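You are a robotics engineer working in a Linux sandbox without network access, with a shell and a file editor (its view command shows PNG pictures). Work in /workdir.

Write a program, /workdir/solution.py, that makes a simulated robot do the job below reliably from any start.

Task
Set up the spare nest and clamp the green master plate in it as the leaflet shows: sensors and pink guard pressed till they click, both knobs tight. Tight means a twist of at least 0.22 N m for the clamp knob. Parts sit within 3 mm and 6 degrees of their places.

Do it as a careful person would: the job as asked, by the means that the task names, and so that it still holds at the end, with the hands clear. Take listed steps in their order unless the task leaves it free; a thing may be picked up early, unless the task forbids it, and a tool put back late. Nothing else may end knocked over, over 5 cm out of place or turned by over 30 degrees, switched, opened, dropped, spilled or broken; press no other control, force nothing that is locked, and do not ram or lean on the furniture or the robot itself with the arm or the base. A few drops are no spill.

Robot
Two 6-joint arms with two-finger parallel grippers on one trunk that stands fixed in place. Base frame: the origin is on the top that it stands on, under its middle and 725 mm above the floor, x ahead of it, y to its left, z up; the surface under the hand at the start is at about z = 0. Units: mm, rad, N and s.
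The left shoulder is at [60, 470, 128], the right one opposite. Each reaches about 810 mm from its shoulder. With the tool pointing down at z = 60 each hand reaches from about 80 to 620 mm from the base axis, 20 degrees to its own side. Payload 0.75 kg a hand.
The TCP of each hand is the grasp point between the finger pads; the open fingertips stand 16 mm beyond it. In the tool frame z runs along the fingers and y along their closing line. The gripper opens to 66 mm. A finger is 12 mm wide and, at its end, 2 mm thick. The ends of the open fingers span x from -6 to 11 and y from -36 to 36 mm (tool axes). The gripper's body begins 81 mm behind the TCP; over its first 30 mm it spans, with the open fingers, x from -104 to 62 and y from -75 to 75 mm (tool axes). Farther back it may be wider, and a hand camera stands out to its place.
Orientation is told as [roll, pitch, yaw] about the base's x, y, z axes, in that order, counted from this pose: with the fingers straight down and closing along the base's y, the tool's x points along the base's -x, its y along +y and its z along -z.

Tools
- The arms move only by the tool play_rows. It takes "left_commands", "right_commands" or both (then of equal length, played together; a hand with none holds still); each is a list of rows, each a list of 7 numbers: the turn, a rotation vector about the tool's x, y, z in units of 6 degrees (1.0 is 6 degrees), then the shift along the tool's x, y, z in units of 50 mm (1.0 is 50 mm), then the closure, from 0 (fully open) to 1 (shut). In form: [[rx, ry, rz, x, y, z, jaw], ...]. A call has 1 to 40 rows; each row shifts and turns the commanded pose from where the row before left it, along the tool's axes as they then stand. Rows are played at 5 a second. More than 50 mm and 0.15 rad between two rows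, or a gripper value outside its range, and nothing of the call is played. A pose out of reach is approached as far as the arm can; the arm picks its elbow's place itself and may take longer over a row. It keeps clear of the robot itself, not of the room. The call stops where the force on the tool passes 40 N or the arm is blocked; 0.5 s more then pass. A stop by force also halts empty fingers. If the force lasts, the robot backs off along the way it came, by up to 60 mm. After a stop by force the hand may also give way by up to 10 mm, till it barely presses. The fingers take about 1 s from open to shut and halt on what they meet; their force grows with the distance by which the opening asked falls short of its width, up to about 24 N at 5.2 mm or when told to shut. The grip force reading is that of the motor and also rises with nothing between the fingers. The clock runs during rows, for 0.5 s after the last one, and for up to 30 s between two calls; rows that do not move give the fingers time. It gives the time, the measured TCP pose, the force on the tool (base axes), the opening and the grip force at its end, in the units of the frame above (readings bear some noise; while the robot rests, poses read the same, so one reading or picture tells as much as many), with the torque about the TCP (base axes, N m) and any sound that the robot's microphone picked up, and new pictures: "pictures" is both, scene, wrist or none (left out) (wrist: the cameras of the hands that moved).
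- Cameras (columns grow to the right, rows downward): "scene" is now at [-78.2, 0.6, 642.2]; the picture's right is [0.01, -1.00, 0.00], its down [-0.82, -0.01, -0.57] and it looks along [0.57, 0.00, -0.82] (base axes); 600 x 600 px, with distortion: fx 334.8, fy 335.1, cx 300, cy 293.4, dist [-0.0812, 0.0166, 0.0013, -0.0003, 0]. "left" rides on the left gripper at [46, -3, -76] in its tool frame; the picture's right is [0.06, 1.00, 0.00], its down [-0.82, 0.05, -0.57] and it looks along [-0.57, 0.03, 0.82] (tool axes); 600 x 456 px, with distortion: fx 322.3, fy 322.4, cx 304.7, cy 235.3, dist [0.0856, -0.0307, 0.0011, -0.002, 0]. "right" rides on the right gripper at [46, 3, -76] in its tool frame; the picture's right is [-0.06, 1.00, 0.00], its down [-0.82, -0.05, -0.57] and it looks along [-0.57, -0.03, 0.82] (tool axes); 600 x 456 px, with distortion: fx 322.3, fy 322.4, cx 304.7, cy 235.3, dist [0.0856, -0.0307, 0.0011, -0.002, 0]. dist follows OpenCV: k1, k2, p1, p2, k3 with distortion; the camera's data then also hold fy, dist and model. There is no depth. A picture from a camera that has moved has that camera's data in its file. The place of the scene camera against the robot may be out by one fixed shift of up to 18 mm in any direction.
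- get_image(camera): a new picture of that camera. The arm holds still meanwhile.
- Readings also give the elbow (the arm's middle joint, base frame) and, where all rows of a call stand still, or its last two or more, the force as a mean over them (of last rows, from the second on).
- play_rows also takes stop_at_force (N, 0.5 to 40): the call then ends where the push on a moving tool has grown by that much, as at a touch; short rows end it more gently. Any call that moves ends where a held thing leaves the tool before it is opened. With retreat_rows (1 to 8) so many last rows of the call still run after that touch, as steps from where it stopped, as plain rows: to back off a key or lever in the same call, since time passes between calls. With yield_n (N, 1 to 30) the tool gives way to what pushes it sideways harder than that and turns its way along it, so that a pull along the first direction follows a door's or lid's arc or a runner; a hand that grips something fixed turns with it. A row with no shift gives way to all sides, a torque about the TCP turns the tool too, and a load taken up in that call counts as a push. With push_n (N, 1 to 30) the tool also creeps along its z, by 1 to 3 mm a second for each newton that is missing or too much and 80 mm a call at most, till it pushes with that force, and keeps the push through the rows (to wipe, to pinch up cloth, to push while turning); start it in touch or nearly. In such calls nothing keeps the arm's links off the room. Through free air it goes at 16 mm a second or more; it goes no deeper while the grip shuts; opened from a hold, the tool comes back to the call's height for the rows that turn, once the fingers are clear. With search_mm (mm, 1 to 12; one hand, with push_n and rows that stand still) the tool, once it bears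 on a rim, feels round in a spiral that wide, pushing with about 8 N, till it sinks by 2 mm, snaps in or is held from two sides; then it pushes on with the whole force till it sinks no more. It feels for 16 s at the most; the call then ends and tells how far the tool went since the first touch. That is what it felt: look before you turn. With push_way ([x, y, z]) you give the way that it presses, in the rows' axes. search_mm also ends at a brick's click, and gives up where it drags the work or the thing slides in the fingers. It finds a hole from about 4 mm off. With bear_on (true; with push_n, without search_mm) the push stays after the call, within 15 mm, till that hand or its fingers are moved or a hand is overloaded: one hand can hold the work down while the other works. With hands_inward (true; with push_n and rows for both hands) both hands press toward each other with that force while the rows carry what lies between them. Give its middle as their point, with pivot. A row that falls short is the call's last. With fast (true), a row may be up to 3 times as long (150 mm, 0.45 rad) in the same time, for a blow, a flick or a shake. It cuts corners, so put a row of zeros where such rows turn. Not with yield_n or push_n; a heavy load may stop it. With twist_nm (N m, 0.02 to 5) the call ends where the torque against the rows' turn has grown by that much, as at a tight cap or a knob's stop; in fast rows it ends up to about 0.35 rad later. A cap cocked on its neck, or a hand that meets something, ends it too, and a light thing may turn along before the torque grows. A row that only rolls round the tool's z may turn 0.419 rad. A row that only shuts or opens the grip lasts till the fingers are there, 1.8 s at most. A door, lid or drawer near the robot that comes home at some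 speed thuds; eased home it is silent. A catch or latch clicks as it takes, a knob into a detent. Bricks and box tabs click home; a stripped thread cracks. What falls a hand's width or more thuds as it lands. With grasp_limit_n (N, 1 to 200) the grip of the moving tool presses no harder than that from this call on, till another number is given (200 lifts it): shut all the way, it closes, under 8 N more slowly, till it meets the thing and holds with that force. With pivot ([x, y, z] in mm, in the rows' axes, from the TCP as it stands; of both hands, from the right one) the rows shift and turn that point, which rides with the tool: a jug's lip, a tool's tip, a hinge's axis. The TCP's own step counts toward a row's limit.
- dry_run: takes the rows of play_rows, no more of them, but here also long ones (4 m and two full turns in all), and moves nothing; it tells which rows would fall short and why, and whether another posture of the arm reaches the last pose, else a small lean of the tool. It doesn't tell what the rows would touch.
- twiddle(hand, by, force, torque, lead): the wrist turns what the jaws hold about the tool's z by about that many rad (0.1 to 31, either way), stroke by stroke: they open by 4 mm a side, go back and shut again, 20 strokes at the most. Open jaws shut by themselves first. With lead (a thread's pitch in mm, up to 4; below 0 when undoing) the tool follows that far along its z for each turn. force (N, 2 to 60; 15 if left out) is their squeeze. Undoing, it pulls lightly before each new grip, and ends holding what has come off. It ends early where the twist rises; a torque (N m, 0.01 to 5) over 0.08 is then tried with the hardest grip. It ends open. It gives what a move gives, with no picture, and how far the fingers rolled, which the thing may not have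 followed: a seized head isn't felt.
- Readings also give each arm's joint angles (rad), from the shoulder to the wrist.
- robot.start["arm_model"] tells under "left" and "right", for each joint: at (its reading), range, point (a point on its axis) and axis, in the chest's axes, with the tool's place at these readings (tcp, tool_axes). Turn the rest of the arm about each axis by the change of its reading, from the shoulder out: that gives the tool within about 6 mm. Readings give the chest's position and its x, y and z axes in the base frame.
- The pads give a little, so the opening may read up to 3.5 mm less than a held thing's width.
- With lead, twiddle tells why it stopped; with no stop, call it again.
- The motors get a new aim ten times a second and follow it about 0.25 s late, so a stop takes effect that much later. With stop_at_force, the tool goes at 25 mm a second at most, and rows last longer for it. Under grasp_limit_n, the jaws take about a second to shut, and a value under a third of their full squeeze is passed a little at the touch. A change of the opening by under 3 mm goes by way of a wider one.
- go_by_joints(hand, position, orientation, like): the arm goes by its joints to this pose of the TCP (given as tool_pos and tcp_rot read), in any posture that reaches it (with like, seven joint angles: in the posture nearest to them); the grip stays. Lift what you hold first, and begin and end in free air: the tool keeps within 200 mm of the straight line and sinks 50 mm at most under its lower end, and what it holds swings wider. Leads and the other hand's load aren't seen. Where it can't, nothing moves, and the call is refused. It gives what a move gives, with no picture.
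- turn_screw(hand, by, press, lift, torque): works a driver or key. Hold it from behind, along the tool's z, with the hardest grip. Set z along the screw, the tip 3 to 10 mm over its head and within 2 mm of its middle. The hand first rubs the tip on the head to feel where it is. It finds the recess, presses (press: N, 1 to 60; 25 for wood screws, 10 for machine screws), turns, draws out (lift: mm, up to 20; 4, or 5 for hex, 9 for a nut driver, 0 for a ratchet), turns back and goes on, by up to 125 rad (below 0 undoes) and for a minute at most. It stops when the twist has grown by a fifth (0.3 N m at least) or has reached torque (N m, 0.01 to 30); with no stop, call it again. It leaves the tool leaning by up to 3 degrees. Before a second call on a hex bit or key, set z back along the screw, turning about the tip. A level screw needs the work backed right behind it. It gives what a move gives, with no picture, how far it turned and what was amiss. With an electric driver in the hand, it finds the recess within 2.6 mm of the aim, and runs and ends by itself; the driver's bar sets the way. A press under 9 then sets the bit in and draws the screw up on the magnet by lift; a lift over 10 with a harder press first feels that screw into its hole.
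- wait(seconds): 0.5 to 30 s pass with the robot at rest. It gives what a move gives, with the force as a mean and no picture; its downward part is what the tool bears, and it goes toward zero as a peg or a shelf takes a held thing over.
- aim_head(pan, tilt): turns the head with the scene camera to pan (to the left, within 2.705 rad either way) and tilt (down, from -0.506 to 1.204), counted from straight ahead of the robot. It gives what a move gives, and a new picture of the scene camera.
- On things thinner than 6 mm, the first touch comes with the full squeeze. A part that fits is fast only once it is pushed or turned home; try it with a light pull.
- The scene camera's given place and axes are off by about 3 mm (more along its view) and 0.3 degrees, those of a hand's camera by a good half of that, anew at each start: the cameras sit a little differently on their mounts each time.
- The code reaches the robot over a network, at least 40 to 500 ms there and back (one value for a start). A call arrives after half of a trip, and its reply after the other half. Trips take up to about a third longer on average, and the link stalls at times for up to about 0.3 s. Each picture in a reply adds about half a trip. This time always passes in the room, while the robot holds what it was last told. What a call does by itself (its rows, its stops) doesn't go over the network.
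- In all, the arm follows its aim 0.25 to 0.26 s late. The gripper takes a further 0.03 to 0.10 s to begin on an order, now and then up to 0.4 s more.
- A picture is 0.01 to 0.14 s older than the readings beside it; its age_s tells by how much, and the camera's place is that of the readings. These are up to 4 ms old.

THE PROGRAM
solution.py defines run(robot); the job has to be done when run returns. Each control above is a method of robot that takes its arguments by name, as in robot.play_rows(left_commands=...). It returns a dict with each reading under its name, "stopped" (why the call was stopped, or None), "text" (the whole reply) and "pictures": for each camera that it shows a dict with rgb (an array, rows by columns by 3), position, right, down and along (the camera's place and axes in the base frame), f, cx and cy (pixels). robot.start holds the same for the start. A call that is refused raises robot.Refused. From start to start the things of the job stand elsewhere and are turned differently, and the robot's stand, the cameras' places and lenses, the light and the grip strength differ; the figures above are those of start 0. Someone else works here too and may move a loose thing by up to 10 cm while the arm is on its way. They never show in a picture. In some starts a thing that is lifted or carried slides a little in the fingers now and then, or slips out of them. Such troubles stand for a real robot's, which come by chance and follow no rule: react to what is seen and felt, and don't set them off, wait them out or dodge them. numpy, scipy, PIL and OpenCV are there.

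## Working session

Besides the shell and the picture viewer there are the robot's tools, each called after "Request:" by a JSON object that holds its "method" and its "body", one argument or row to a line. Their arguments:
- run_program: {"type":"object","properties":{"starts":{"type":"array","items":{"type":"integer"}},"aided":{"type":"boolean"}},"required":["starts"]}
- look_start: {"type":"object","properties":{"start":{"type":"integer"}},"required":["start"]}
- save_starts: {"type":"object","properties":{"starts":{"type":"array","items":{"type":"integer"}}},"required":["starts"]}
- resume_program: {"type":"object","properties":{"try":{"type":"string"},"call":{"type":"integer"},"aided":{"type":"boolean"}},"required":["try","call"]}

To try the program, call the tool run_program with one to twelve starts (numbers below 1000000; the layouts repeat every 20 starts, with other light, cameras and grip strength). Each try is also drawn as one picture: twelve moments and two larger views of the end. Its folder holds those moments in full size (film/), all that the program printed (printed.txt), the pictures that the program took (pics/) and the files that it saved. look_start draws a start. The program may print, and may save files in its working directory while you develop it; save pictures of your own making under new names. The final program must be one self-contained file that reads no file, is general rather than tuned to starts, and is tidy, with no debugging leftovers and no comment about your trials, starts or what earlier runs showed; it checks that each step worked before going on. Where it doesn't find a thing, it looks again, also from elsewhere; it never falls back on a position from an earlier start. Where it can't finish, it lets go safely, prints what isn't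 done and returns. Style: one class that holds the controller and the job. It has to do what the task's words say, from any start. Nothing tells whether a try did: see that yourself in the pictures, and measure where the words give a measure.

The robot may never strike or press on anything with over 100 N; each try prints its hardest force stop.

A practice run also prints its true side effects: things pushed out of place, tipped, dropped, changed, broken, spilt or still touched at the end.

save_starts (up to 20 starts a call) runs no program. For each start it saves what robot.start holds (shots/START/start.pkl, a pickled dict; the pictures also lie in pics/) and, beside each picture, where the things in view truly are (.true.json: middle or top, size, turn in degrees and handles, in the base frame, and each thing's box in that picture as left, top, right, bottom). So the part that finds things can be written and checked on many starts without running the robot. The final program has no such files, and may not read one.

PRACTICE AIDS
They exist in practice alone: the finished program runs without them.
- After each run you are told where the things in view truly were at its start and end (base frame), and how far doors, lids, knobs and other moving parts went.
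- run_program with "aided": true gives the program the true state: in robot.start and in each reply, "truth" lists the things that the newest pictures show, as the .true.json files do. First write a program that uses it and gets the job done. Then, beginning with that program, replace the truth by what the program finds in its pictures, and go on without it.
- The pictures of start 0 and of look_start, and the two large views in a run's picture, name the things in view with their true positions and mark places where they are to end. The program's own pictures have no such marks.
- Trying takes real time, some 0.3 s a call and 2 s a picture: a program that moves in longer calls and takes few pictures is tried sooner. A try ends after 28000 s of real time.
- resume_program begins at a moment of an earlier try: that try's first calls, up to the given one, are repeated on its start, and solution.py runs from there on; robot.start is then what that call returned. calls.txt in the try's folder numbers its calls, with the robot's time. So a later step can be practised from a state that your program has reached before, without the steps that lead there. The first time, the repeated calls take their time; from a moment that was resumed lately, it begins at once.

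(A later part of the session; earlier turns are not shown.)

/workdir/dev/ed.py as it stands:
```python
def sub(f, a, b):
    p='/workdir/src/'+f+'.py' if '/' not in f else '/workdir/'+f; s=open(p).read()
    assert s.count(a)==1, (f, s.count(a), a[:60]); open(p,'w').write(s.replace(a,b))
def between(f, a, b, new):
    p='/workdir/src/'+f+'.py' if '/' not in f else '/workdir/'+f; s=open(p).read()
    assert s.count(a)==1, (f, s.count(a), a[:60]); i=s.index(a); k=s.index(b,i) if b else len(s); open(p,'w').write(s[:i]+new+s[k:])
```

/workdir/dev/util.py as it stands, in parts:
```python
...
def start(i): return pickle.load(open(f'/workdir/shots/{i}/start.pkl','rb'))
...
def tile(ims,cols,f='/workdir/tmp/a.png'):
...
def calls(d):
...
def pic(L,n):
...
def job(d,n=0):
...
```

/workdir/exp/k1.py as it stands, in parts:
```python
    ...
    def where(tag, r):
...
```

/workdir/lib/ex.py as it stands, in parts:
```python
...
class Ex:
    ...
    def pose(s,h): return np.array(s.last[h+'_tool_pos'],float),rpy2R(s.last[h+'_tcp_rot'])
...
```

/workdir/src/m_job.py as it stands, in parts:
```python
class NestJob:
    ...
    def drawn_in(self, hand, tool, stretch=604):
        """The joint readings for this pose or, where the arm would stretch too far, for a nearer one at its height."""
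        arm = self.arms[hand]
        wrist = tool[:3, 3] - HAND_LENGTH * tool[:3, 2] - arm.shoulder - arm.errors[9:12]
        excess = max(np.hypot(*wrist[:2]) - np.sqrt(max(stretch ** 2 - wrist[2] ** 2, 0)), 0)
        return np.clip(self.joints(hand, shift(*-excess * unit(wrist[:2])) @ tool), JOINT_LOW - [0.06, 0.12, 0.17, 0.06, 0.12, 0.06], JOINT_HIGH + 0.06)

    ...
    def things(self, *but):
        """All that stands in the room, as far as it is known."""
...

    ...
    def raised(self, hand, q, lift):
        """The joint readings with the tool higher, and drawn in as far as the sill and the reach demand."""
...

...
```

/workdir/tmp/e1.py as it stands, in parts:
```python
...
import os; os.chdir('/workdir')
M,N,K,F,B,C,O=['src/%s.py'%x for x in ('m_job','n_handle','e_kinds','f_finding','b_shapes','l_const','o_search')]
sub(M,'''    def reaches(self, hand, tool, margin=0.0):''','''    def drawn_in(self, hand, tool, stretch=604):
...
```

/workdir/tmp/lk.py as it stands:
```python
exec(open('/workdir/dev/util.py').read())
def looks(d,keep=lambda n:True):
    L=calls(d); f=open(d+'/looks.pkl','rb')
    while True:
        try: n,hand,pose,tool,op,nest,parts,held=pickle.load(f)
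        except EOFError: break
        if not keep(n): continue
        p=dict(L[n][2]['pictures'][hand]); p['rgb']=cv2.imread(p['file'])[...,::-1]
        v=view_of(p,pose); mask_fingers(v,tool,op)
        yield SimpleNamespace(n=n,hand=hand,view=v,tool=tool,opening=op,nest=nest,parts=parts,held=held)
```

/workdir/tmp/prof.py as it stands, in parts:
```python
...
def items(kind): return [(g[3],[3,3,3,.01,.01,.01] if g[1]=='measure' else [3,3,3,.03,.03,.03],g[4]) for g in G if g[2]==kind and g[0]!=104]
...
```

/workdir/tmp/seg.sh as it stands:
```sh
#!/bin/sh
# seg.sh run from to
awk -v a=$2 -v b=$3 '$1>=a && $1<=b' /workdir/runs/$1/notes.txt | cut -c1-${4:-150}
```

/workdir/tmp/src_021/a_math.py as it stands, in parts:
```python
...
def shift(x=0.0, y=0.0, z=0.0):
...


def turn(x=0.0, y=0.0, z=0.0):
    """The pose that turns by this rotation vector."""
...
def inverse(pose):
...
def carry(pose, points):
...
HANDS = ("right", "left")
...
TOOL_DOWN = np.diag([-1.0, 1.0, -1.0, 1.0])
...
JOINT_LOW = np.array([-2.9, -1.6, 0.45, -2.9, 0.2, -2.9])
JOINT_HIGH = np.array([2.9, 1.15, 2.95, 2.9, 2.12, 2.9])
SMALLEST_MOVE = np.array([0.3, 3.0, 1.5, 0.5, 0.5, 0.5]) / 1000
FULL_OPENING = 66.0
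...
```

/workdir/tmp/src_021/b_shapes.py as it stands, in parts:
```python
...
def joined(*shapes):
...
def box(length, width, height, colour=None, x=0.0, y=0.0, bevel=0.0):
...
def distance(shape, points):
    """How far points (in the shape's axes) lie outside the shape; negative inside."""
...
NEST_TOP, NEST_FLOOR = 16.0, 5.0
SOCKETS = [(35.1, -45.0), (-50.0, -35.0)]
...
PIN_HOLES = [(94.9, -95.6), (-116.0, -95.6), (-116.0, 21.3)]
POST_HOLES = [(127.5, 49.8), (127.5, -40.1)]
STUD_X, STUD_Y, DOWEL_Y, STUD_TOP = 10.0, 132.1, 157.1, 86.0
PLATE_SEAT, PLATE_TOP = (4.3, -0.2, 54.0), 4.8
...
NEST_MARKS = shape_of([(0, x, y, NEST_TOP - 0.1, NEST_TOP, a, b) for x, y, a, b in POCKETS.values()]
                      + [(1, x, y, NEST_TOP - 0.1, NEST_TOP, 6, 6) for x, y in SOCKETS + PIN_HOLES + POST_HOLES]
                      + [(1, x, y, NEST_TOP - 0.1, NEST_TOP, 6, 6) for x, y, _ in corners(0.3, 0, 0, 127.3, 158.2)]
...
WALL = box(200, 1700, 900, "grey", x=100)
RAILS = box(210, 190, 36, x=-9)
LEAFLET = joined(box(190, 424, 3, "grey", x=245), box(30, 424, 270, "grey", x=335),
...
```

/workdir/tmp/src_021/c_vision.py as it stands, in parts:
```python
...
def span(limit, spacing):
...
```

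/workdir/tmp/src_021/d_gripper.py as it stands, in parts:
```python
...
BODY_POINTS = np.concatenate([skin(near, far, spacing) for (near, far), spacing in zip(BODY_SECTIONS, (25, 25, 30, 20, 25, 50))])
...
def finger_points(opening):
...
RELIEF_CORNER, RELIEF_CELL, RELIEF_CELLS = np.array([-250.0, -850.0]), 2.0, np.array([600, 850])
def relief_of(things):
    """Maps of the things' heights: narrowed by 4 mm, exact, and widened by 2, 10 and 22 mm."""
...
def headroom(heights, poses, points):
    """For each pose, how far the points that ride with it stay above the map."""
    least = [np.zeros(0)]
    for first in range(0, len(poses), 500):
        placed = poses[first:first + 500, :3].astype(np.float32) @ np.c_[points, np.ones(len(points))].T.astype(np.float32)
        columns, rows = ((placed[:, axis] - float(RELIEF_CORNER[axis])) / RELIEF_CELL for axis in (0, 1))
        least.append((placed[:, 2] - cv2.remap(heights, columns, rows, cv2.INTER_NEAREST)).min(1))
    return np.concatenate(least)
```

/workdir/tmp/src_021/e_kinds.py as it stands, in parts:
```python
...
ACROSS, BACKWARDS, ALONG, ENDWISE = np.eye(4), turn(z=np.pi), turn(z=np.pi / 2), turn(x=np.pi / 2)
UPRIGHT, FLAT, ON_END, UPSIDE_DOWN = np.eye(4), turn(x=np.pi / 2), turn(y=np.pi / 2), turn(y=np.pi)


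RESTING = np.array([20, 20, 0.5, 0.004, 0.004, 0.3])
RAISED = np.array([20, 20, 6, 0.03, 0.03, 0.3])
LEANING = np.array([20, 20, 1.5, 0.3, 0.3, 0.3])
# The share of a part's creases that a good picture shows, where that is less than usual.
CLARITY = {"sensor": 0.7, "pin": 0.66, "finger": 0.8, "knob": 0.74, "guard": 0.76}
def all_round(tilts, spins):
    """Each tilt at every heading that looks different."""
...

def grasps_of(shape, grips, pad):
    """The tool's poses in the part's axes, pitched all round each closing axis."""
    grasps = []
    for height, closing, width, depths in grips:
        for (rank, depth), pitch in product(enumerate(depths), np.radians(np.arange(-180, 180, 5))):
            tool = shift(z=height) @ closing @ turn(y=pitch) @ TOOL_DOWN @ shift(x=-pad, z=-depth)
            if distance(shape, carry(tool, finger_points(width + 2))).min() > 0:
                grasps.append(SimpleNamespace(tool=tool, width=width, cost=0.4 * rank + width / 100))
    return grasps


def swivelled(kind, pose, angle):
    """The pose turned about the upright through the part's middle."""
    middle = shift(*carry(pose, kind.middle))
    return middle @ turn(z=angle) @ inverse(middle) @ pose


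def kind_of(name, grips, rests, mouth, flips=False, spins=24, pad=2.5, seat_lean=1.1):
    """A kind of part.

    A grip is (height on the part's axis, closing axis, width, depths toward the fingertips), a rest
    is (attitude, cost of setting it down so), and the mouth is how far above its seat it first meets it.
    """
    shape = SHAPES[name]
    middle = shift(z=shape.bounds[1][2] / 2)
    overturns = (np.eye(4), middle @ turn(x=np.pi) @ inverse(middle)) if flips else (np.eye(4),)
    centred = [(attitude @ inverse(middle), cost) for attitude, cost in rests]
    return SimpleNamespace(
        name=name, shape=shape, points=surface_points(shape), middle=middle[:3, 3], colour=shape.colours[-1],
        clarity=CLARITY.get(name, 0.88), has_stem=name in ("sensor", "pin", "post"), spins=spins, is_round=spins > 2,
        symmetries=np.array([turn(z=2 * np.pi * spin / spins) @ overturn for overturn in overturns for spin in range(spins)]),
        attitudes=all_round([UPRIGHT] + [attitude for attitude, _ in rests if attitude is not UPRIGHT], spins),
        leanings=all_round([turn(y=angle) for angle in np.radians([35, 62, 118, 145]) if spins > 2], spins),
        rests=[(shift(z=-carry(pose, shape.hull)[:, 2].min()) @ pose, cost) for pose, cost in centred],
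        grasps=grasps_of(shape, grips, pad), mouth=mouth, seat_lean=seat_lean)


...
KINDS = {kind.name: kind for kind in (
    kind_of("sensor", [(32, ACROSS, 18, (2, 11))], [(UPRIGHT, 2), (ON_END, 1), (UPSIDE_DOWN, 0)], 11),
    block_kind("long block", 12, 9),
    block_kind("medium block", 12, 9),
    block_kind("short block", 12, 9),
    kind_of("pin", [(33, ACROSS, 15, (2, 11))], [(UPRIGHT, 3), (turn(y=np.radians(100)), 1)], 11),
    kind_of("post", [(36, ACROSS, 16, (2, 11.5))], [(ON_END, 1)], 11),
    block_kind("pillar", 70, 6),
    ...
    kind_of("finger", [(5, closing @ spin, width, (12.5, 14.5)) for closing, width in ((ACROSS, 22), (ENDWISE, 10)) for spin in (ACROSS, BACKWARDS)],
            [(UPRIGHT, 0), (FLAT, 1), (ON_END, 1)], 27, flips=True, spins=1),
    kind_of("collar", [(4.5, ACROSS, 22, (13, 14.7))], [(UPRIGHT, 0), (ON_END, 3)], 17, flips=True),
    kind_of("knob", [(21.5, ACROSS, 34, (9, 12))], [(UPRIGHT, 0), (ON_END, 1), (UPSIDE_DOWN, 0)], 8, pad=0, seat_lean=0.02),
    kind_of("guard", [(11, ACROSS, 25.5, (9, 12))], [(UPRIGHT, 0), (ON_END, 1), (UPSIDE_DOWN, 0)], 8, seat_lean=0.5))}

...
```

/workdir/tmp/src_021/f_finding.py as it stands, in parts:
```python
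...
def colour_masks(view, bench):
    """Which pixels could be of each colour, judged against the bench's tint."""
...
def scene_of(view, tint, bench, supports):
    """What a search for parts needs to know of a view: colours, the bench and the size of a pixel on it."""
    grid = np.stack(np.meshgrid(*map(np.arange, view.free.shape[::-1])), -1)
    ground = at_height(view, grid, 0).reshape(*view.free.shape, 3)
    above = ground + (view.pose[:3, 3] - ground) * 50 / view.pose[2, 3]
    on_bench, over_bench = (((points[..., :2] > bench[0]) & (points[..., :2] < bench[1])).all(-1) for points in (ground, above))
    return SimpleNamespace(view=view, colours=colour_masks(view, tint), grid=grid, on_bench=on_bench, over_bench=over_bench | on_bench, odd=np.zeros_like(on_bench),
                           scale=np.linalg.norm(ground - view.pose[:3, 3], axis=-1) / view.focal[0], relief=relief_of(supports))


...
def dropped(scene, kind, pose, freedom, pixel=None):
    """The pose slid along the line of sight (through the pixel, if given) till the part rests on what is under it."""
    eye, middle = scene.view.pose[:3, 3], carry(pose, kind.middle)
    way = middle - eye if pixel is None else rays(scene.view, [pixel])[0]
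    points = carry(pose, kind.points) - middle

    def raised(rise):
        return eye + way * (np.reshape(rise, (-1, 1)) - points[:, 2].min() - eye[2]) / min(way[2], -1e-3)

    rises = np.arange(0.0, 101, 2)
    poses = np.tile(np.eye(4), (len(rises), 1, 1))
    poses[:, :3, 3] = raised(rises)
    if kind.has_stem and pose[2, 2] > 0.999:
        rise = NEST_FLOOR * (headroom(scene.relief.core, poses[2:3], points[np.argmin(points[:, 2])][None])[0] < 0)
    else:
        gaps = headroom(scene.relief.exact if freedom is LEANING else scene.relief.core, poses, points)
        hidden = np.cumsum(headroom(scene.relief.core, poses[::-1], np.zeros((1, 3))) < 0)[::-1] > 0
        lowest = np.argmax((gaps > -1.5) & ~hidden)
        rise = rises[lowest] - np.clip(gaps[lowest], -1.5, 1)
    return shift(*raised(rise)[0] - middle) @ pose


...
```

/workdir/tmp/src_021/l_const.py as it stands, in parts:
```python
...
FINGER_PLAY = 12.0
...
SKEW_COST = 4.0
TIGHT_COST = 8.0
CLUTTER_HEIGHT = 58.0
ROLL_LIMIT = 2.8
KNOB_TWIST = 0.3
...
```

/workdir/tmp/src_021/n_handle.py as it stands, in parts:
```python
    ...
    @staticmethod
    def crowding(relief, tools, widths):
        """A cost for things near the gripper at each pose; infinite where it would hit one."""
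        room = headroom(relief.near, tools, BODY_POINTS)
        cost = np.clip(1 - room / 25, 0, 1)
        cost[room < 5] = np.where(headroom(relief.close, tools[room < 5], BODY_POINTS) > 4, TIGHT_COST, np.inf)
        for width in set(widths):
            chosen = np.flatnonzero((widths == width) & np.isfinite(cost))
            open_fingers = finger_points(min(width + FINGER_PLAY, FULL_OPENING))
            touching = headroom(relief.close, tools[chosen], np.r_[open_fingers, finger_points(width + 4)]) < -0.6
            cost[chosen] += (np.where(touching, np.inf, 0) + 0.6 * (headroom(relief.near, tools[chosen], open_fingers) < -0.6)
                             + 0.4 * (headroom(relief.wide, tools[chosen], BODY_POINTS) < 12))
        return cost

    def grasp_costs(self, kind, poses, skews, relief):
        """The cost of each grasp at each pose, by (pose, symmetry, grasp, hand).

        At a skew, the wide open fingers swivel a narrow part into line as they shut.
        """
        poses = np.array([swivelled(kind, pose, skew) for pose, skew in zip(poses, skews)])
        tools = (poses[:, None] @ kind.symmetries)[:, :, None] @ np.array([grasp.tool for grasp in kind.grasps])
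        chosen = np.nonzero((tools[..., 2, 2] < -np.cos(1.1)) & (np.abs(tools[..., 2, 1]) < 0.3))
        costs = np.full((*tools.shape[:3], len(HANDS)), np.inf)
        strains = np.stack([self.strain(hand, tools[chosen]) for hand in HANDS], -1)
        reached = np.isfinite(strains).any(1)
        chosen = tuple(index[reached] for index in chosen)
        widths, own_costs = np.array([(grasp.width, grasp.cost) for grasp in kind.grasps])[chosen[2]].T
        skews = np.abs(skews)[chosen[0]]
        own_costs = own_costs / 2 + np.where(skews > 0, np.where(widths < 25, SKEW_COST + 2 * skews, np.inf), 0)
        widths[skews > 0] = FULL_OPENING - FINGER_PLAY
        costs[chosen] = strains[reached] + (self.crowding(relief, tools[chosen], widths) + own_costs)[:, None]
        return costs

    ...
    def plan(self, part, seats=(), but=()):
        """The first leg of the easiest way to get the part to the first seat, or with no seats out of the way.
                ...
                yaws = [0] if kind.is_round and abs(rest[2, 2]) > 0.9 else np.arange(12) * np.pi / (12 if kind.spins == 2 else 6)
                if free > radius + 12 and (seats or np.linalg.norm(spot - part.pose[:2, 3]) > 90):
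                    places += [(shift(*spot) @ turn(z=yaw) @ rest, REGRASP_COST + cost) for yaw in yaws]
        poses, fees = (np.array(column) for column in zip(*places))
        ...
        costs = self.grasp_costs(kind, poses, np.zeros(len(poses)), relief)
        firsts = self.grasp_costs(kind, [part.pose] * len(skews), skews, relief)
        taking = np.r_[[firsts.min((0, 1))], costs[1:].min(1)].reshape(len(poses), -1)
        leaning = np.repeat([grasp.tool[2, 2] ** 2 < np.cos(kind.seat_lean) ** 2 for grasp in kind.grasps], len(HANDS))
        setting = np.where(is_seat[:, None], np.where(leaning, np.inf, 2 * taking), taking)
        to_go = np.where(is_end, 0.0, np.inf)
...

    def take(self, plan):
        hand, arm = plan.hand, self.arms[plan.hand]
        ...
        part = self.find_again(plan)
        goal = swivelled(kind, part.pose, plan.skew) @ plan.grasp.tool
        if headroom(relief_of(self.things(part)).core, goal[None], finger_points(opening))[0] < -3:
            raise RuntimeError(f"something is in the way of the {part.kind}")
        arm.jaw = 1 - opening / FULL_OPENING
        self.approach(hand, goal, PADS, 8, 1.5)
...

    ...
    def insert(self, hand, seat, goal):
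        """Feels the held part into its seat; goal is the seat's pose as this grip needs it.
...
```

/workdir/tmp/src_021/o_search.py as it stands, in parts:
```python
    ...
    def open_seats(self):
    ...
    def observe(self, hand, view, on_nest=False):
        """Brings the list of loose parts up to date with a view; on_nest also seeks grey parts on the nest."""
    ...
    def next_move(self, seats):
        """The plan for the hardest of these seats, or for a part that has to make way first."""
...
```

```bash
cd /workdir; export OMP_NUM_THREADS=1; cat > tmp/e2.py <<'E'
import sys; sys.path.insert(0,'/workdir/dev')
from ed import *
M,N,K,F,B,C,O=('m_job','n_handle','e_kinds','f_finding','b_shapes','l_const','o_search')
sub(M,'JOINT_LOW - [0.06, 0.12, 0.17, 0.06, 0.12, 0.06], JOINT_HIGH + 0.06)','*JOINT_STOPS)')
sub('a_math','SMALLEST_MOVE =','JOINT_STOPS = JOINT_LOW - [0.06, 0.12, 0.17, 0.06, 0.12, 0.06], JOINT_HIGH + 0.06\nSMALLEST_MOVE =')
# grips
between(K,'def grasps_of','def swivelled','''def grasps_of(shape, grips, pad, cost):
    """The tool's poses in the part's axes, pitched all round each closing axis."""
    grasps = []
    for height, closing, width, depths in grips:
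        for (rank, depth), pitch in product(enumerate(depths), np.radians(np.arange(-180, 180, 10 if cost else 5))):
            tool = shift(z=height) @ closing @ turn(y=pitch) @ TOOL_DOWN @ shift(x=-pad, z=-depth)
            if distance(shape, carry(tool, finger_points(width + 2))).min() > 0:
                grasps.append(SimpleNamespace(tool=tool, width=width, cost=cost + 0.4 * rank + width / 100))
    return grasps


''')
sub(K,'def kind_of(name, grips, rests, mouth, flips=False,','def kind_of(name, grips, rests, mouth, poor_grips=(), flips=False,')
sub(K,'grasps=grasps_of(shape, grips, pad), mouth','grasps=grasps_of(shape, grips, pad, 0) + grasps_of(shape, poor_grips, pad, POOR_GRIP_COST), mouth')
sub(K,'''    kind_of("sensor", [(32, ACROSS, 18, (2, 11))], [(UPRIGHT, 2), (ON_END, 1), (UPSIDE_DOWN, 0)], 11),''',
'''    kind_of("sensor", [(32, ACROSS, 18, (4.5, 11))], [(UPRIGHT, 2), (ON_END, 1), (UPSIDE_DOWN, 0)], 11, [(22.3, ENDWISE, 44.6, (11,))]),''')
sub(K,'''    kind_of("pin", [(33, ACROSS, 15, (2, 11))], [(UPRIGHT, 3), (turn(y=np.radians(100)), 1)], 11),
    kind_of("post", [(36, ACROSS, 16, (2, 11.5))], [(ON_END, 1)], 11),''',
'''    kind_of("pin", [(33, ACROSS, 15, (4.5, 11))], [(UPRIGHT, 3), (turn(y=np.radians(100)), 1)], 11, [(43, ACROSS, 15, (12,))]),
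    kind_of("post", [(36, ACROSS, 16, (2, 11.5))], [(ON_END, 1)], 11, [(18, ACROSS, 16, (12,)), (50, ACROSS, 16, (12,))]),''')
sub(K,'''[(UPRIGHT, 0), (FLAT, 1), (ON_END, 1)], 27, flips=True, spins=1),''','''[(UPRIGHT, 0), (FLAT, 1), (ON_END, 1)], 27,
            [(5, shift(x=along) @ closing @ spin, width, (13.5,)) for along in (-24, 24) for closing, width in ((ACROSS, 22), (ENDWISE, 10))
             for spin in (ACROSS, BACKWARDS)], flips=True, spins=1),''')
sub(K,'''(ON_END, 3)], 17, flips=True),''','''(ON_END, 3)], 17, [(4.5, ENDWISE, 9, (11,))], flips=True),''')
sub(K,'''(UPSIDE_DOWN, 0)], 8, pad=0, seat_lean=0.02),''','''(UPSIDE_DOWN, 0)], 8, [(15.1, ENDWISE, 30.3, (11,))],
            pad=0, seat_lean=0.02),''')
sub(K,'''(UPSIDE_DOWN, 0)], 8, seat_lean=0.5))}''','''(UPSIDE_DOWN, 0)], 8, [(10.8, ENDWISE, 21.6, (11,))],
            seat_lean=0.5))}''')
sub(K,'''        leanings=all_round([turn(y=angle) for angle in np.radians([35, 62, 118, 145]) if spins > 2], spins),''',
'''        leanings=all_round([turn(y=angle) @ rest for rest, angles in LEANS[spins] for angle in np.radians(angles)], spins),''')
sub(K,'''# The share of''','''# By the number of a part's spins: the rests from which it can come to lean on something, and by how many degrees.
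LEANS = {1: [(UPRIGHT, (-50, 50)), (FLAT, (-50, 50))], 2: [], 24: [(UPRIGHT, (35, 62, 118, 145))]}
POOR_GRIP_COST = 8.0
# The share of''')
sub(K,'turn(y=np.pi)\n\n\nRESTING','turn(y=np.pi)\n# How far a part may differ from its guessed pose (shifts, turns).\nRESTING')
# stems
sub(F,'''        rise = NEST_FLOOR * (headroom(scene.relief.core, poses[2:3], points[np.argmin(points[:, 2])][None])[0] < 0)
''','''        ground = -headroom(scene.relief.core, shift(*raised(NEST_FLOOR)[0, :2])[None], np.zeros((1, 3)))[0]
        in_hole = ground < NEST_TOP - 0.5 or np.linalg.norm(scene.holes - raised(NEST_FLOOR)[0, :2], axis=1).min() < 6
        rise = min(ground, NEST_FLOOR if in_hole else NEST_TOP)
''')
sub(F,'''    return SimpleNamespace(view=view, colours=colour_masks(view, tint), grid=grid, on_bench=on_bench, over_bench=over_bench | on_bench, odd=np.zeros_like(on_bench),
                           scale=np.linalg.norm(ground - view.pose[:3, 3], axis=-1) / view.focal[0], relief=relief_of(supports))''',
'''    holes = [carry(thing.pose, [*hole, 0])[:2] for thing in supports if thing.kind == "nest" for hole in NEST_HOLES]
    return SimpleNamespace(view=view, colours=colour_masks(view, tint), grid=grid, on_bench=on_bench, over_bench=over_bench | on_bench,
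                           odd=np.zeros_like(on_bench), scale=np.linalg.norm(ground - view.pose[:3, 3], axis=-1) / view.focal[0],
                           relief=relief_of(supports), holes=np.array(holes))''')
sub(B,'STUD_X, STUD_Y, DOWEL_Y, STUD_TOP =','NEST_HOLES = SOCKETS + PIN_HOLES + POST_HOLES\nSTUD_X, STUD_Y, DOWEL_Y, STUD_TOP =')
sub(B,'for x, y in SOCKETS + PIN_HOLES + POST_HOLES]','for x, y in NEST_HOLES]')
sub(B,'RAILS = box(210, 190, 36, x=-9)','RAILS = joined(box(19, 165, 38, "dark", x=-82.5), box(19, 165, 38, "dark", x=63.5), box(132, 26, 8, "dark", x=-9.5))')
# snug grasps
between(N,'    def crowding','    def grasp_costs','''    def crowding(relief, tools, widths, rubbing_cost):
        """A cost for things near the gripper at each pose; infinite where it would hit one."""
        room = headroom(relief.near, tools, BODY_POINTS)
        cost = np.clip(1 - room / 25, 0, 1)
        cost[room < 5] = np.where(headroom(relief.close, tools[room < 5], BODY_POINTS) > 4, TIGHT_COST, np.inf)
        for width in set(widths):
            chosen = np.flatnonzero((widths == width) & np.isfinite(cost))
            open_fingers = finger_points(min(width + FINGER_PLAY, FULL_OPENING))
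            cost[chosen] += 0.6 * meets(relief.near, tools[chosen], open_fingers) + 0.4 * (headroom(relief.wide, tools[chosen], BODY_POINTS) < 12)
            for heights, fingers, fee in ((relief.close, np.r_[open_fingers, finger_points(width + 4)], rubbing_cost),
                                          (relief.close, finger_points(width + 4), 2), (relief.exact, finger_points(width + 2), 3),
                                          (relief.core, finger_points(width + 2), 3), (relief.core, finger_points(width - 2), np.inf)):
                chosen = chosen[np.isfinite(cost[chosen])]
                chosen = chosen[meets(heights, tools[chosen], fingers)]
                cost[chosen] += fee
        return cost

''')
sub(N,'def grasp_costs(self, kind, poses, skews, relief):','def grasp_costs(self, kind, poses, skews, relief, rubbing_cost=np.inf):')
sub(N,'self.crowding(relief, tools[chosen], widths)','self.crowding(relief, tools[chosen], widths, rubbing_cost)')
sub(N,'len(skews), skews, relief)','len(skews), skews, relief, RUBBING_COST)')
sub(N,'''        leaning = np.repeat([grasp.tool[2, 2] ** 2 < np.cos(kind.seat_lean) ** 2 for grasp in kind.grasps], len(HANDS))
        setting = np.where(is_seat[:, None], np.where(leaning, np.inf, 2 * taking), taking)''',
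'''        unfit = [abs(grasp.tool[2, 2]) < np.cos(kind.seat_lean) or grasp.cost > POOR_GRIP_COST for grasp in kind.grasps]
        setting = np.where(is_seat[:, None], np.where(np.repeat(unfit, len(HANDS)), np.inf, 2 * taking), taking)''')
sub(C,'TIGHT_COST = 8.0\n','TIGHT_COST = 8.0\nRUBBING_COST = 16.0\n')
sub('d_gripper','''    return np.concatenate(least)
''','''    return np.concatenate(least)


def meets(heights, poses, points):
    return headroom(heights, poses, points) < -0.6
''')
sub(N,'''        goal = swivelled(kind, part.pose, plan.skew) @ plan.grasp.tool
        if headroom(relief_of(self.things(part)).core, goal[None], finger_points(opening))[0] < -3:
            raise RuntimeError(f"something is in the way of the {part.kind}")
''','''        goal = self.sidestepped(part, swivelled(kind, part.pose, plan.skew) @ plan.grasp.tool, opening)
''')
sub(N,'''    def take(self, plan):''','''    def sidestepped(self, part, tool, opening):
        """The grasp, shifted along its closing line as far as things beside the part demand."""
        relief, fingers, sidesteps = relief_of(self.things(part)), finger_points(opening), span(7.5, 1.5)
        tools = np.array([tool @ shift(y=sidestep) for sidestep in sidesteps])
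        rubbing = sum(fee * meets(heights, tools, fingers) for heights, fee in ((relief.close, 1), (relief.exact, 2), (relief.core, 4)))
        tool = tools[np.argmin(rubbing + sidesteps ** 2 / 25)]
        if headroom(relief.core, tool[None], fingers)[0] < -3:
            raise RuntimeError(f"something is in the way of the {part.kind}")
        return tool

    def take(self, plan):''')
E
python tmp/e2.py; cat > tmp/t5.py <<'E'
exec(open('/workdir/tmp/lk.py').read())
print({k:(len(v.grasps),len(v.leanings)) for k,v in KINDS.items()})
for run,n0 in (('021_start136',366),('021_start138',372),('021_start127',550)):
    j=job(run,n0); seats=next(filter(None, ([seat for seat in step if not seat.part] for step in j.steps)))
    t=time.time(); p=j.next_move(seats); T=p.start@p.grasp.tool
    print(run,p.part.kind,p.hand,'cost %.1f first %.1f g %.1f'%(p.cost,p.first_cost,p.grasp.cost),p.grasp.tool[:3,3],T[:3,3],T[:3,2],T[2,1],p.goal[:3,3],time.time()-t)
    try: print((inverse(T)@j.sidestepped(p.part,T,p.grasp.width+12))[:3,3])
    except RuntimeError as e: print(e)
for run,n0,n1 in (('021_start132',534,560),('021_start121',480,505),('021_start135',641,690),('021_start138',222,228),('021_start126',201,211),('021_start132',231,250)):
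    obs=[int(l.split()[0]) for l in open(f'/workdir/runs/{run}/notes.txt') if ' obs ' in l]
    for l in looks('/workdir/runs/'+run,lambda n:n0<=n<=n1 and n in obs):
        j=job(run,n0); old=list(j.parts); t=time.time(); j.observe(l.hand,l.view,True)
        print(run,l.n,l.view.pose[:3,3].round(),'%.1fs'%(time.time()-t),[(p.kind,carry(p.pose,KINDS[p.kind].middle).round(),p.pose[2,:3],round(p.quality,2)) for p in j.parts if not any(p is o for o in old)])
E
timeout 550 python tmp/t5.py
```

```text
{'sensor': (180, 96), 'long block': (288, 0), 'medium block': (432, 0), 'short block': (432, 0), 'pin': (157, 96), 'post': (216, 96), 'pillar': (432, 0), 'plate': (12, 96), 'finger': (864, 96), 'collar': (180, 96), 'knob': (180, 96), 'guard': (180, 96)}
021_start136 post left cost 37.3 first 25.9 g 0.6 [-10.89   0.    40.46] [501.43  69.87  34.72] [ 0.17 -0.01 -0.98] -6.965276460882952e-07 [110.   315.5    7.85] 1.019167423248291
[ 0.   7.5 -0. ]
021_start138 pin right cost 34.8 first 22.1 g 0.6 [10.74  0.   29.55] [ 482.51 -156.     21.01] [-0.08  0.02 -1.  ] 2.7470084628335915e-06 [ 220.   -268.76   15.51] 1.0547475814819336
[-0. -3.  0.]
021_start127 finger right cost inf first inf g 0.2 [-2.5  0.  -7.5] [ 489.99 -101.46   70.81] [-0.94 -0.06 -0.32] 0.9338014439665077 [130. -90.  10.] 1.9559087753295898
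[0. 0. 0.]
021_start132 539 [333.   3. 255.] 0.3s [('finger', array([376., -77.,  44.]), array([-0.69,  0.01,  0.73]), 0.94)]
021_start132 543 [ 303. -131.  262.] 0.4s [('finger', array([375., -77.,  45.]), array([-0.72,  0.03,  0.69]), np.float64(0.94))]
021_start132 545 [ 289. -101.  250.] 0.6s [('finger', array([373., -81.,  47.]), array([-0.78,  0.08,  0.62]), np.float64(0.71))]
021_start132 549 [303. -60. 262.] 0.4s [('finger', array([376., -76.,  44.]), array([-0.7 ,  0.03,  0.71]), 0.93)]
021_start132 553 [318.  -0. 263.] 0.4s [('finger', array([376., -77.,  44.]), array([-0.68,  0.01,  0.73]), 0.93)]
021_start132 555 [249.  42. 264.] 0.3s []
021_start132 557 [335. -26. 255.] 0.4s [('finger', array([376., -76.,  44.]), array([-0.69,  0.01,  0.72]), 0.94)]
021_start132 560 [354. 143. 263.] 0.1s []
021_start121 485 [285. -65. 262.] 0.4s [('finger', array([334., -78.,  44.]), array([-0.72,  0.01,  0.7 ]), np.float64(0.94))]
021_start121 489 [ 285. -162.  261.] 1.1s [('finger', array([334., -77.,  45.]), array([-0.67,  0.03,  0.74]), np.float64(0.84))]
021_start121 491 [ 262. -118.  260.] 0.4s [('finger', array([333., -78.,  45.]), array([-0.74,  0.03,  0.67]), 0.94)]
021_start121 493 [ 367. -105.  260.] 0.5s [('finger', array([339., -71.,  52.]), array([-1.  , -0.03,  0.09]), np.float64(0.76))]
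021_start121 495 [ 291. -133.  229.] 1.1s [('finger', array([333., -78.,  45.]), array([-0.75,  0.02,  0.67]), np.float64(0.82))]
021_start121 499 [314.  -3. 261.] 0.3s [('finger', array([333., -78.,  44.]), array([-0.7 , -0.  ,  0.71]), 0.94)]
021_start121 503 [ 413. -178.  264.] 0.9s []
021_start121 505 [ 265. -119.  261.] 0.5s [('finger', array([333., -78.,  45.]), array([-0.74,  0.03,  0.67]), 0.94), ('knob', array([190., -41.,  15.]), array([-0.,  0.,  1.]), 0.94)]
021_start135 645 [300. 145. 261.] 0.2s []
021_start135 649 [278.  58. 261.] 0.1s []
021_start135 651 [366.  68. 248.] 0.1s []
021_start135 653 [350. 129. 262.] 0.2s []
021_start135 655 [231. 148. 261.] 0.2s [('knob', array([374., 298.,  17.]), array([-1.,  0., -0.]), np.float64(0.79))]
021_start135 659 [370.  69. 262.] 0.2s [('knob', array([372., 294.,  15.]), array([-0., -0.,  1.]), np.float64(0.93))]
021_start135 663 [ 276. -132.  261.] 0.3s []
021_start135 665 [ 441. -153.  260.] 1.0s []
021_start135 668 [346. 128. 260.] 0.2s [('knob', array([371., 292.,  15.]), array([0., 0., 1.]), 0.68)]
021_start135 670 [233. 148. 260.] 0.2s [('knob', array([369., 293.,  15.]), array([0., 0., 1.]), np.float64(0.78))]
021_start135 672 [381. 291. 260.] 1.1s []
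021_start135 674 [314. 364. 261.] 0.9s [('knob', array([371., 292.,  17.]), array([-1., -0.,  0.]), np.float64(0.86))]
021_start135 676 [532. 189. 256.] 0.1s []
021_start135 678 [421. 125. 265.] 0.1s []
021_start135 680 [551. 344. 251.] 0.1s []
021_start135 682 [547.  57. 260.] 0.2s []
021_start135 684 [386. 355. 258.] 0.1s []
021_start135 686 [292. 307. 260.] 0.2s []
021_start135 688 [ 47. 308. 260.] 0.1s []
021_start138 227 [348. -83. 254.] 1.2s [('pin', array([ 461., -108.,   45.]), array([0., 0., 1.]), 0.94)]
021_start126 206 [ 513. -165.  265.] 2.3s [('pin', array([444., -59.,  45.]), array([-0.,  0.,  1.]), 0.94)]
021_start126 208 [ 414. -320.  192.] 4.4s [('pin', array([435., -64.,  27.]), array([-0.98, -0.  , -0.17]), np.float64(0.64))]
021_start126 210 [ 477. -137.  211.] 1.8s [('pin', array([442., -55.,  27.]), array([-0.98, -0.  , -0.17]), np.float64(0.68))]
021_start132 236 [381. -99. 251.] 2.3s [('pin', array([430., -57.,  45.]), array([0., 0., 1.]), 0.94)]
021_start132 238 [ 456. -347.  219.] 0.8s [('post', array([ 537., -359.,   51.]), array([ 0.04, -0.  ,  1.  ]), np.float64(0.92))]
021_start132 240 [ 322. -442.  173.] 0.2s []
```

```bash
cd /workdir; export OMP_NUM_THREADS=1; python - <<'E'
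import sys; sys.path.insert(0,'/workdir/dev')
from ed import *
sub('e_kinds','''2: [], 24: [(UPRIGHT, (35, 62, 118, 145))]}''','''2: [(FLAT, (-40, 40)), (ALONG @ FLAT, (-40, 40))],
         24: [(UPRIGHT, (35, 62, 118, 145))]}''')
E
cat > tmp/t6.py <<'E'
exec(open('/workdir/tmp/lk.py').read())
ims=[]
def show(j,p):
    T=p.start@p.grasp.tool; op=min(p.grasp.width+12,66); T=j.sidestepped(p.part,T,op)
    R=relief_of(j.things()); c=T[:2,3]; g=np.stack(np.meshgrid(np.arange(-200,200)/3+c[0],np.arange(-200,200)/3+c[1]),-1)
    u=((g-RELIEF_CORNER)/RELIEF_CELL).astype('f4'); im=cv2.cvtColor((cv2.remap(R.exact,u[...,0],u[...,1],0)*3).clip(0,255).astype('u1'),cv2.COLOR_GRAY2BGR)
    for P in carry(T,finger_points(op)): cv2.circle(im,tuple(((P[:2]-c)*3+200).astype(int)),1,(0,int(P[2]*3),255),-1)
    ims.append(im)
for run,n0 in (('021_start136',366),('021_start136',420),('021_start138',372)):
    j=job(run,n0); seats=next(filter(None, ([seat for seat in step if not seat.part] for step in j.steps)))
    p=j.next_move(seats); print(p.cost,p.first_cost,p.grasp.cost,p.part.pose[:3,3],p.part.pose[:3,2],p.part.quality); show(j,p)
for run,n0,n1 in (('021_start132',534,539),('021_start121',480,485),('021_start135',641,674)):
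    for l in looks('/workdir/runs/'+run,lambda n:n==n1):
        j=job(run,n0); old=list(j.parts); j.observe(l.hand,l.view,True); part=[p for p in j.parts if not any(p is o for o in old)][0]
        t=time.time(); p=j.plan(part,[s for s in j.open_seats() if s.kind==part.kind][:1]); print(run,p.cost,p.first_cost,p.grasp.cost,p.grasp.width,bool(p.seat),time.time()-t); show(j,p)
tile(ims,3)
E
timeout 550 python tmp/t6.py
```

```text
37.27360733223422 25.934924133300196 0.56 [541.86  68.58  23.82] [-1.    0.03  0.  ] 0.8427617951668585
39.326599373856624 23.959278887936875 8.16 [542.03  69.27  23.9 ] [-1.    0.03  0.  ] 0.9297520661157025
34.7515056904299 22.098473680060785 0.55 [ 452.9  -146.98   15.47] [ 0.94 -0.29 -0.17] 0.94
021_start132 5.78664886238959 1.6547208884005218 0.62 22 False 0.36488986015319824
021_start121 3.0999194284756433 2.0214739071294394 0.22 22 True 0.35478806495666504
021_start135 18.662510824123547 4.1708279780566215 8.303 30.3 False 0.24892592430114746
```

View /workdir/tmp/a.png

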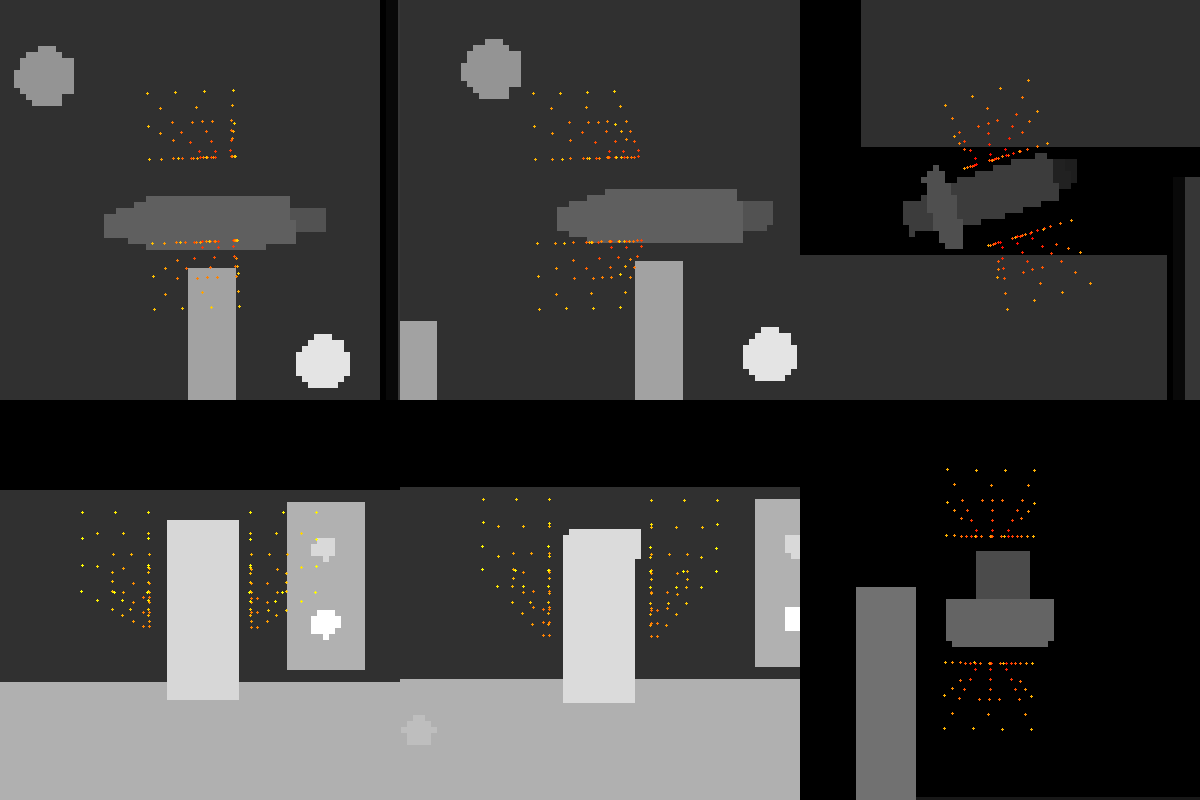

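```bash
cd /workdir; export OMP_NUM_THREADS=1; python - <<'E'
import sys; sys.path.insert(0,'/workdir/dev')
from ed import *
sub('e_kinds','[(18, ACROSS, 16, (12,)), (50, ACROSS, 16, (12,))]','[(17, ACROSS, 16, (12,)), (53, ACROSS, 16, (12,))]')
sub('n_handle','''finger_points(width + 4), 2), (relief.exact, finger_points(width + 2), 3),
                                          (relief.core, finger_points(width + 2), 3),''','''finger_points(width + 4), 4), (relief.exact, finger_points(width + 2), 7),
                                          (relief.core, finger_points(width + 2), 9),''')
E
for s in 125:402:415 130:446:458 134:369:381; do IFS=: read a b c <<< $s; sh tmp/seg.sh 021_start$a $b $c 170; done
cat > tmp/t7.py <<'E'
exec(open('/workdir/tmp/lk.py').read())
ims=[]
for run,n0 in (('021_start125',402),('021_start130',446),('021_start134',369)):
    L=calls('/workdir/runs/'+run); j=job(run,n0)
    n=[n for n,(a,k,o) in enumerate(L) if n>n0 and isinstance(o,dict) and 'scene' in o['pictures']][0]
    ims.append(cv2.resize(pic(L,n)[170:370,60:360],(600,400),interpolation=cv2.INTER_CUBIC))
    ims.append(cv2.resize(cv2.imread(sorted(glob.glob(f'/workdir/runs/{run}/film/*'))[-1]),(533,400)))
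tile(ims,2)
E
timeout 550 python tmp/t7.py
```

```text
402 SETBACK the plate has slipped out of the fingers [409.23  38.2  124.45]
406 large ('0.54', array([300.81, 190.29,  32.4 ]))
406 PLAN plate left cost 0.7 lean 5 0 w 8 [301. 190.  32.] [408.  41.  54.] seat True t 868 cpu 49
408     measure plate share 0.37 n 107 step [-4.76 -3.87  3.17] [ 0.12 -2.03 -3.47]
408     obs [290. 151. 181.] seeds 0 GONE plate[419. 372.  39.] q1.00 t0
408 SETBACK the plate no longer lies as it did [302.01 196.22 105.52]
411 large ('0.45', array([321.88, 188.52,  28.39]))
411 PLAN plate left cost 1.3 lean 3 5 w 8 [322. 189.  28.] [408.  41.  54.] seat True t 880 cpu 50
413     measure plate share 0.20 n 64 step [-8.35  6.39 -4.04] [2.12 0.13 5.99]
413     obs [319. 152. 181.] seeds 0
413 SETBACK the plate no longer lies as it did [321.61 192.91 102.34]
446 SETBACK the plate has slipped out of the fingers [417.29  42.24 121.78]
450 large ('0.44', array([436.6 , 106.55,  37.76]))
452     obs [465. 185. 223.] seeds 0 NEW plate[437. 107.  38.] q1.00 t2 GONE plate[428. 377.  39.] q1.00 t0
452 SETBACK there is no way to move the plate [449.25 143.35 148.74]
455     obs [372. 159. 226.] seeds 0
455 SETBACK there is no way to move the plate [405.71 129.64 151.74]
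457     obs [363.  66. 224.] seeds 0
457 SETBACK there is no way to move the plate [402.47  86.74 149.1 ]
369 SETBACK the plate has slipped out of the fingers [391.27  54.37 123.35]
373 large ('0.38', array([421.37, 284.44,  31.79]))
373 PLAN plate left cost 0.7 lean 5 0 w 8 [421. 284.  32.] [391.  56.  54.] seat True t 768 cpu 45
375     measure plate share 0.16 n 34 step [-6.7  -4.81 -0.66] [-0.56 -0.03  0.21]
375     obs [423. 249. 187.] seeds 0 GONE plate[401. 386.  39.] q1.00 t0
375 SETBACK the plate no longer lies as it did [416.22 288.81 105.4 ]
378 large ('0.38', array([422.06, 285.24,  30.97]))
378 PLAN plate left cost 1.3 lean 9 5 w 8 [422. 285.  31.] [391.  56.  54.] seat True t 780 cpu 46
380     measure plate share 0.16 n 29 step [ -8.61 -10.01  -0.15] [ -0.42  -0.57 -10.73]
380     obs [424. 259. 187.] seeds 0
380 SETBACK the plate no longer lies as it did [418.65 291.72 102.14]
```

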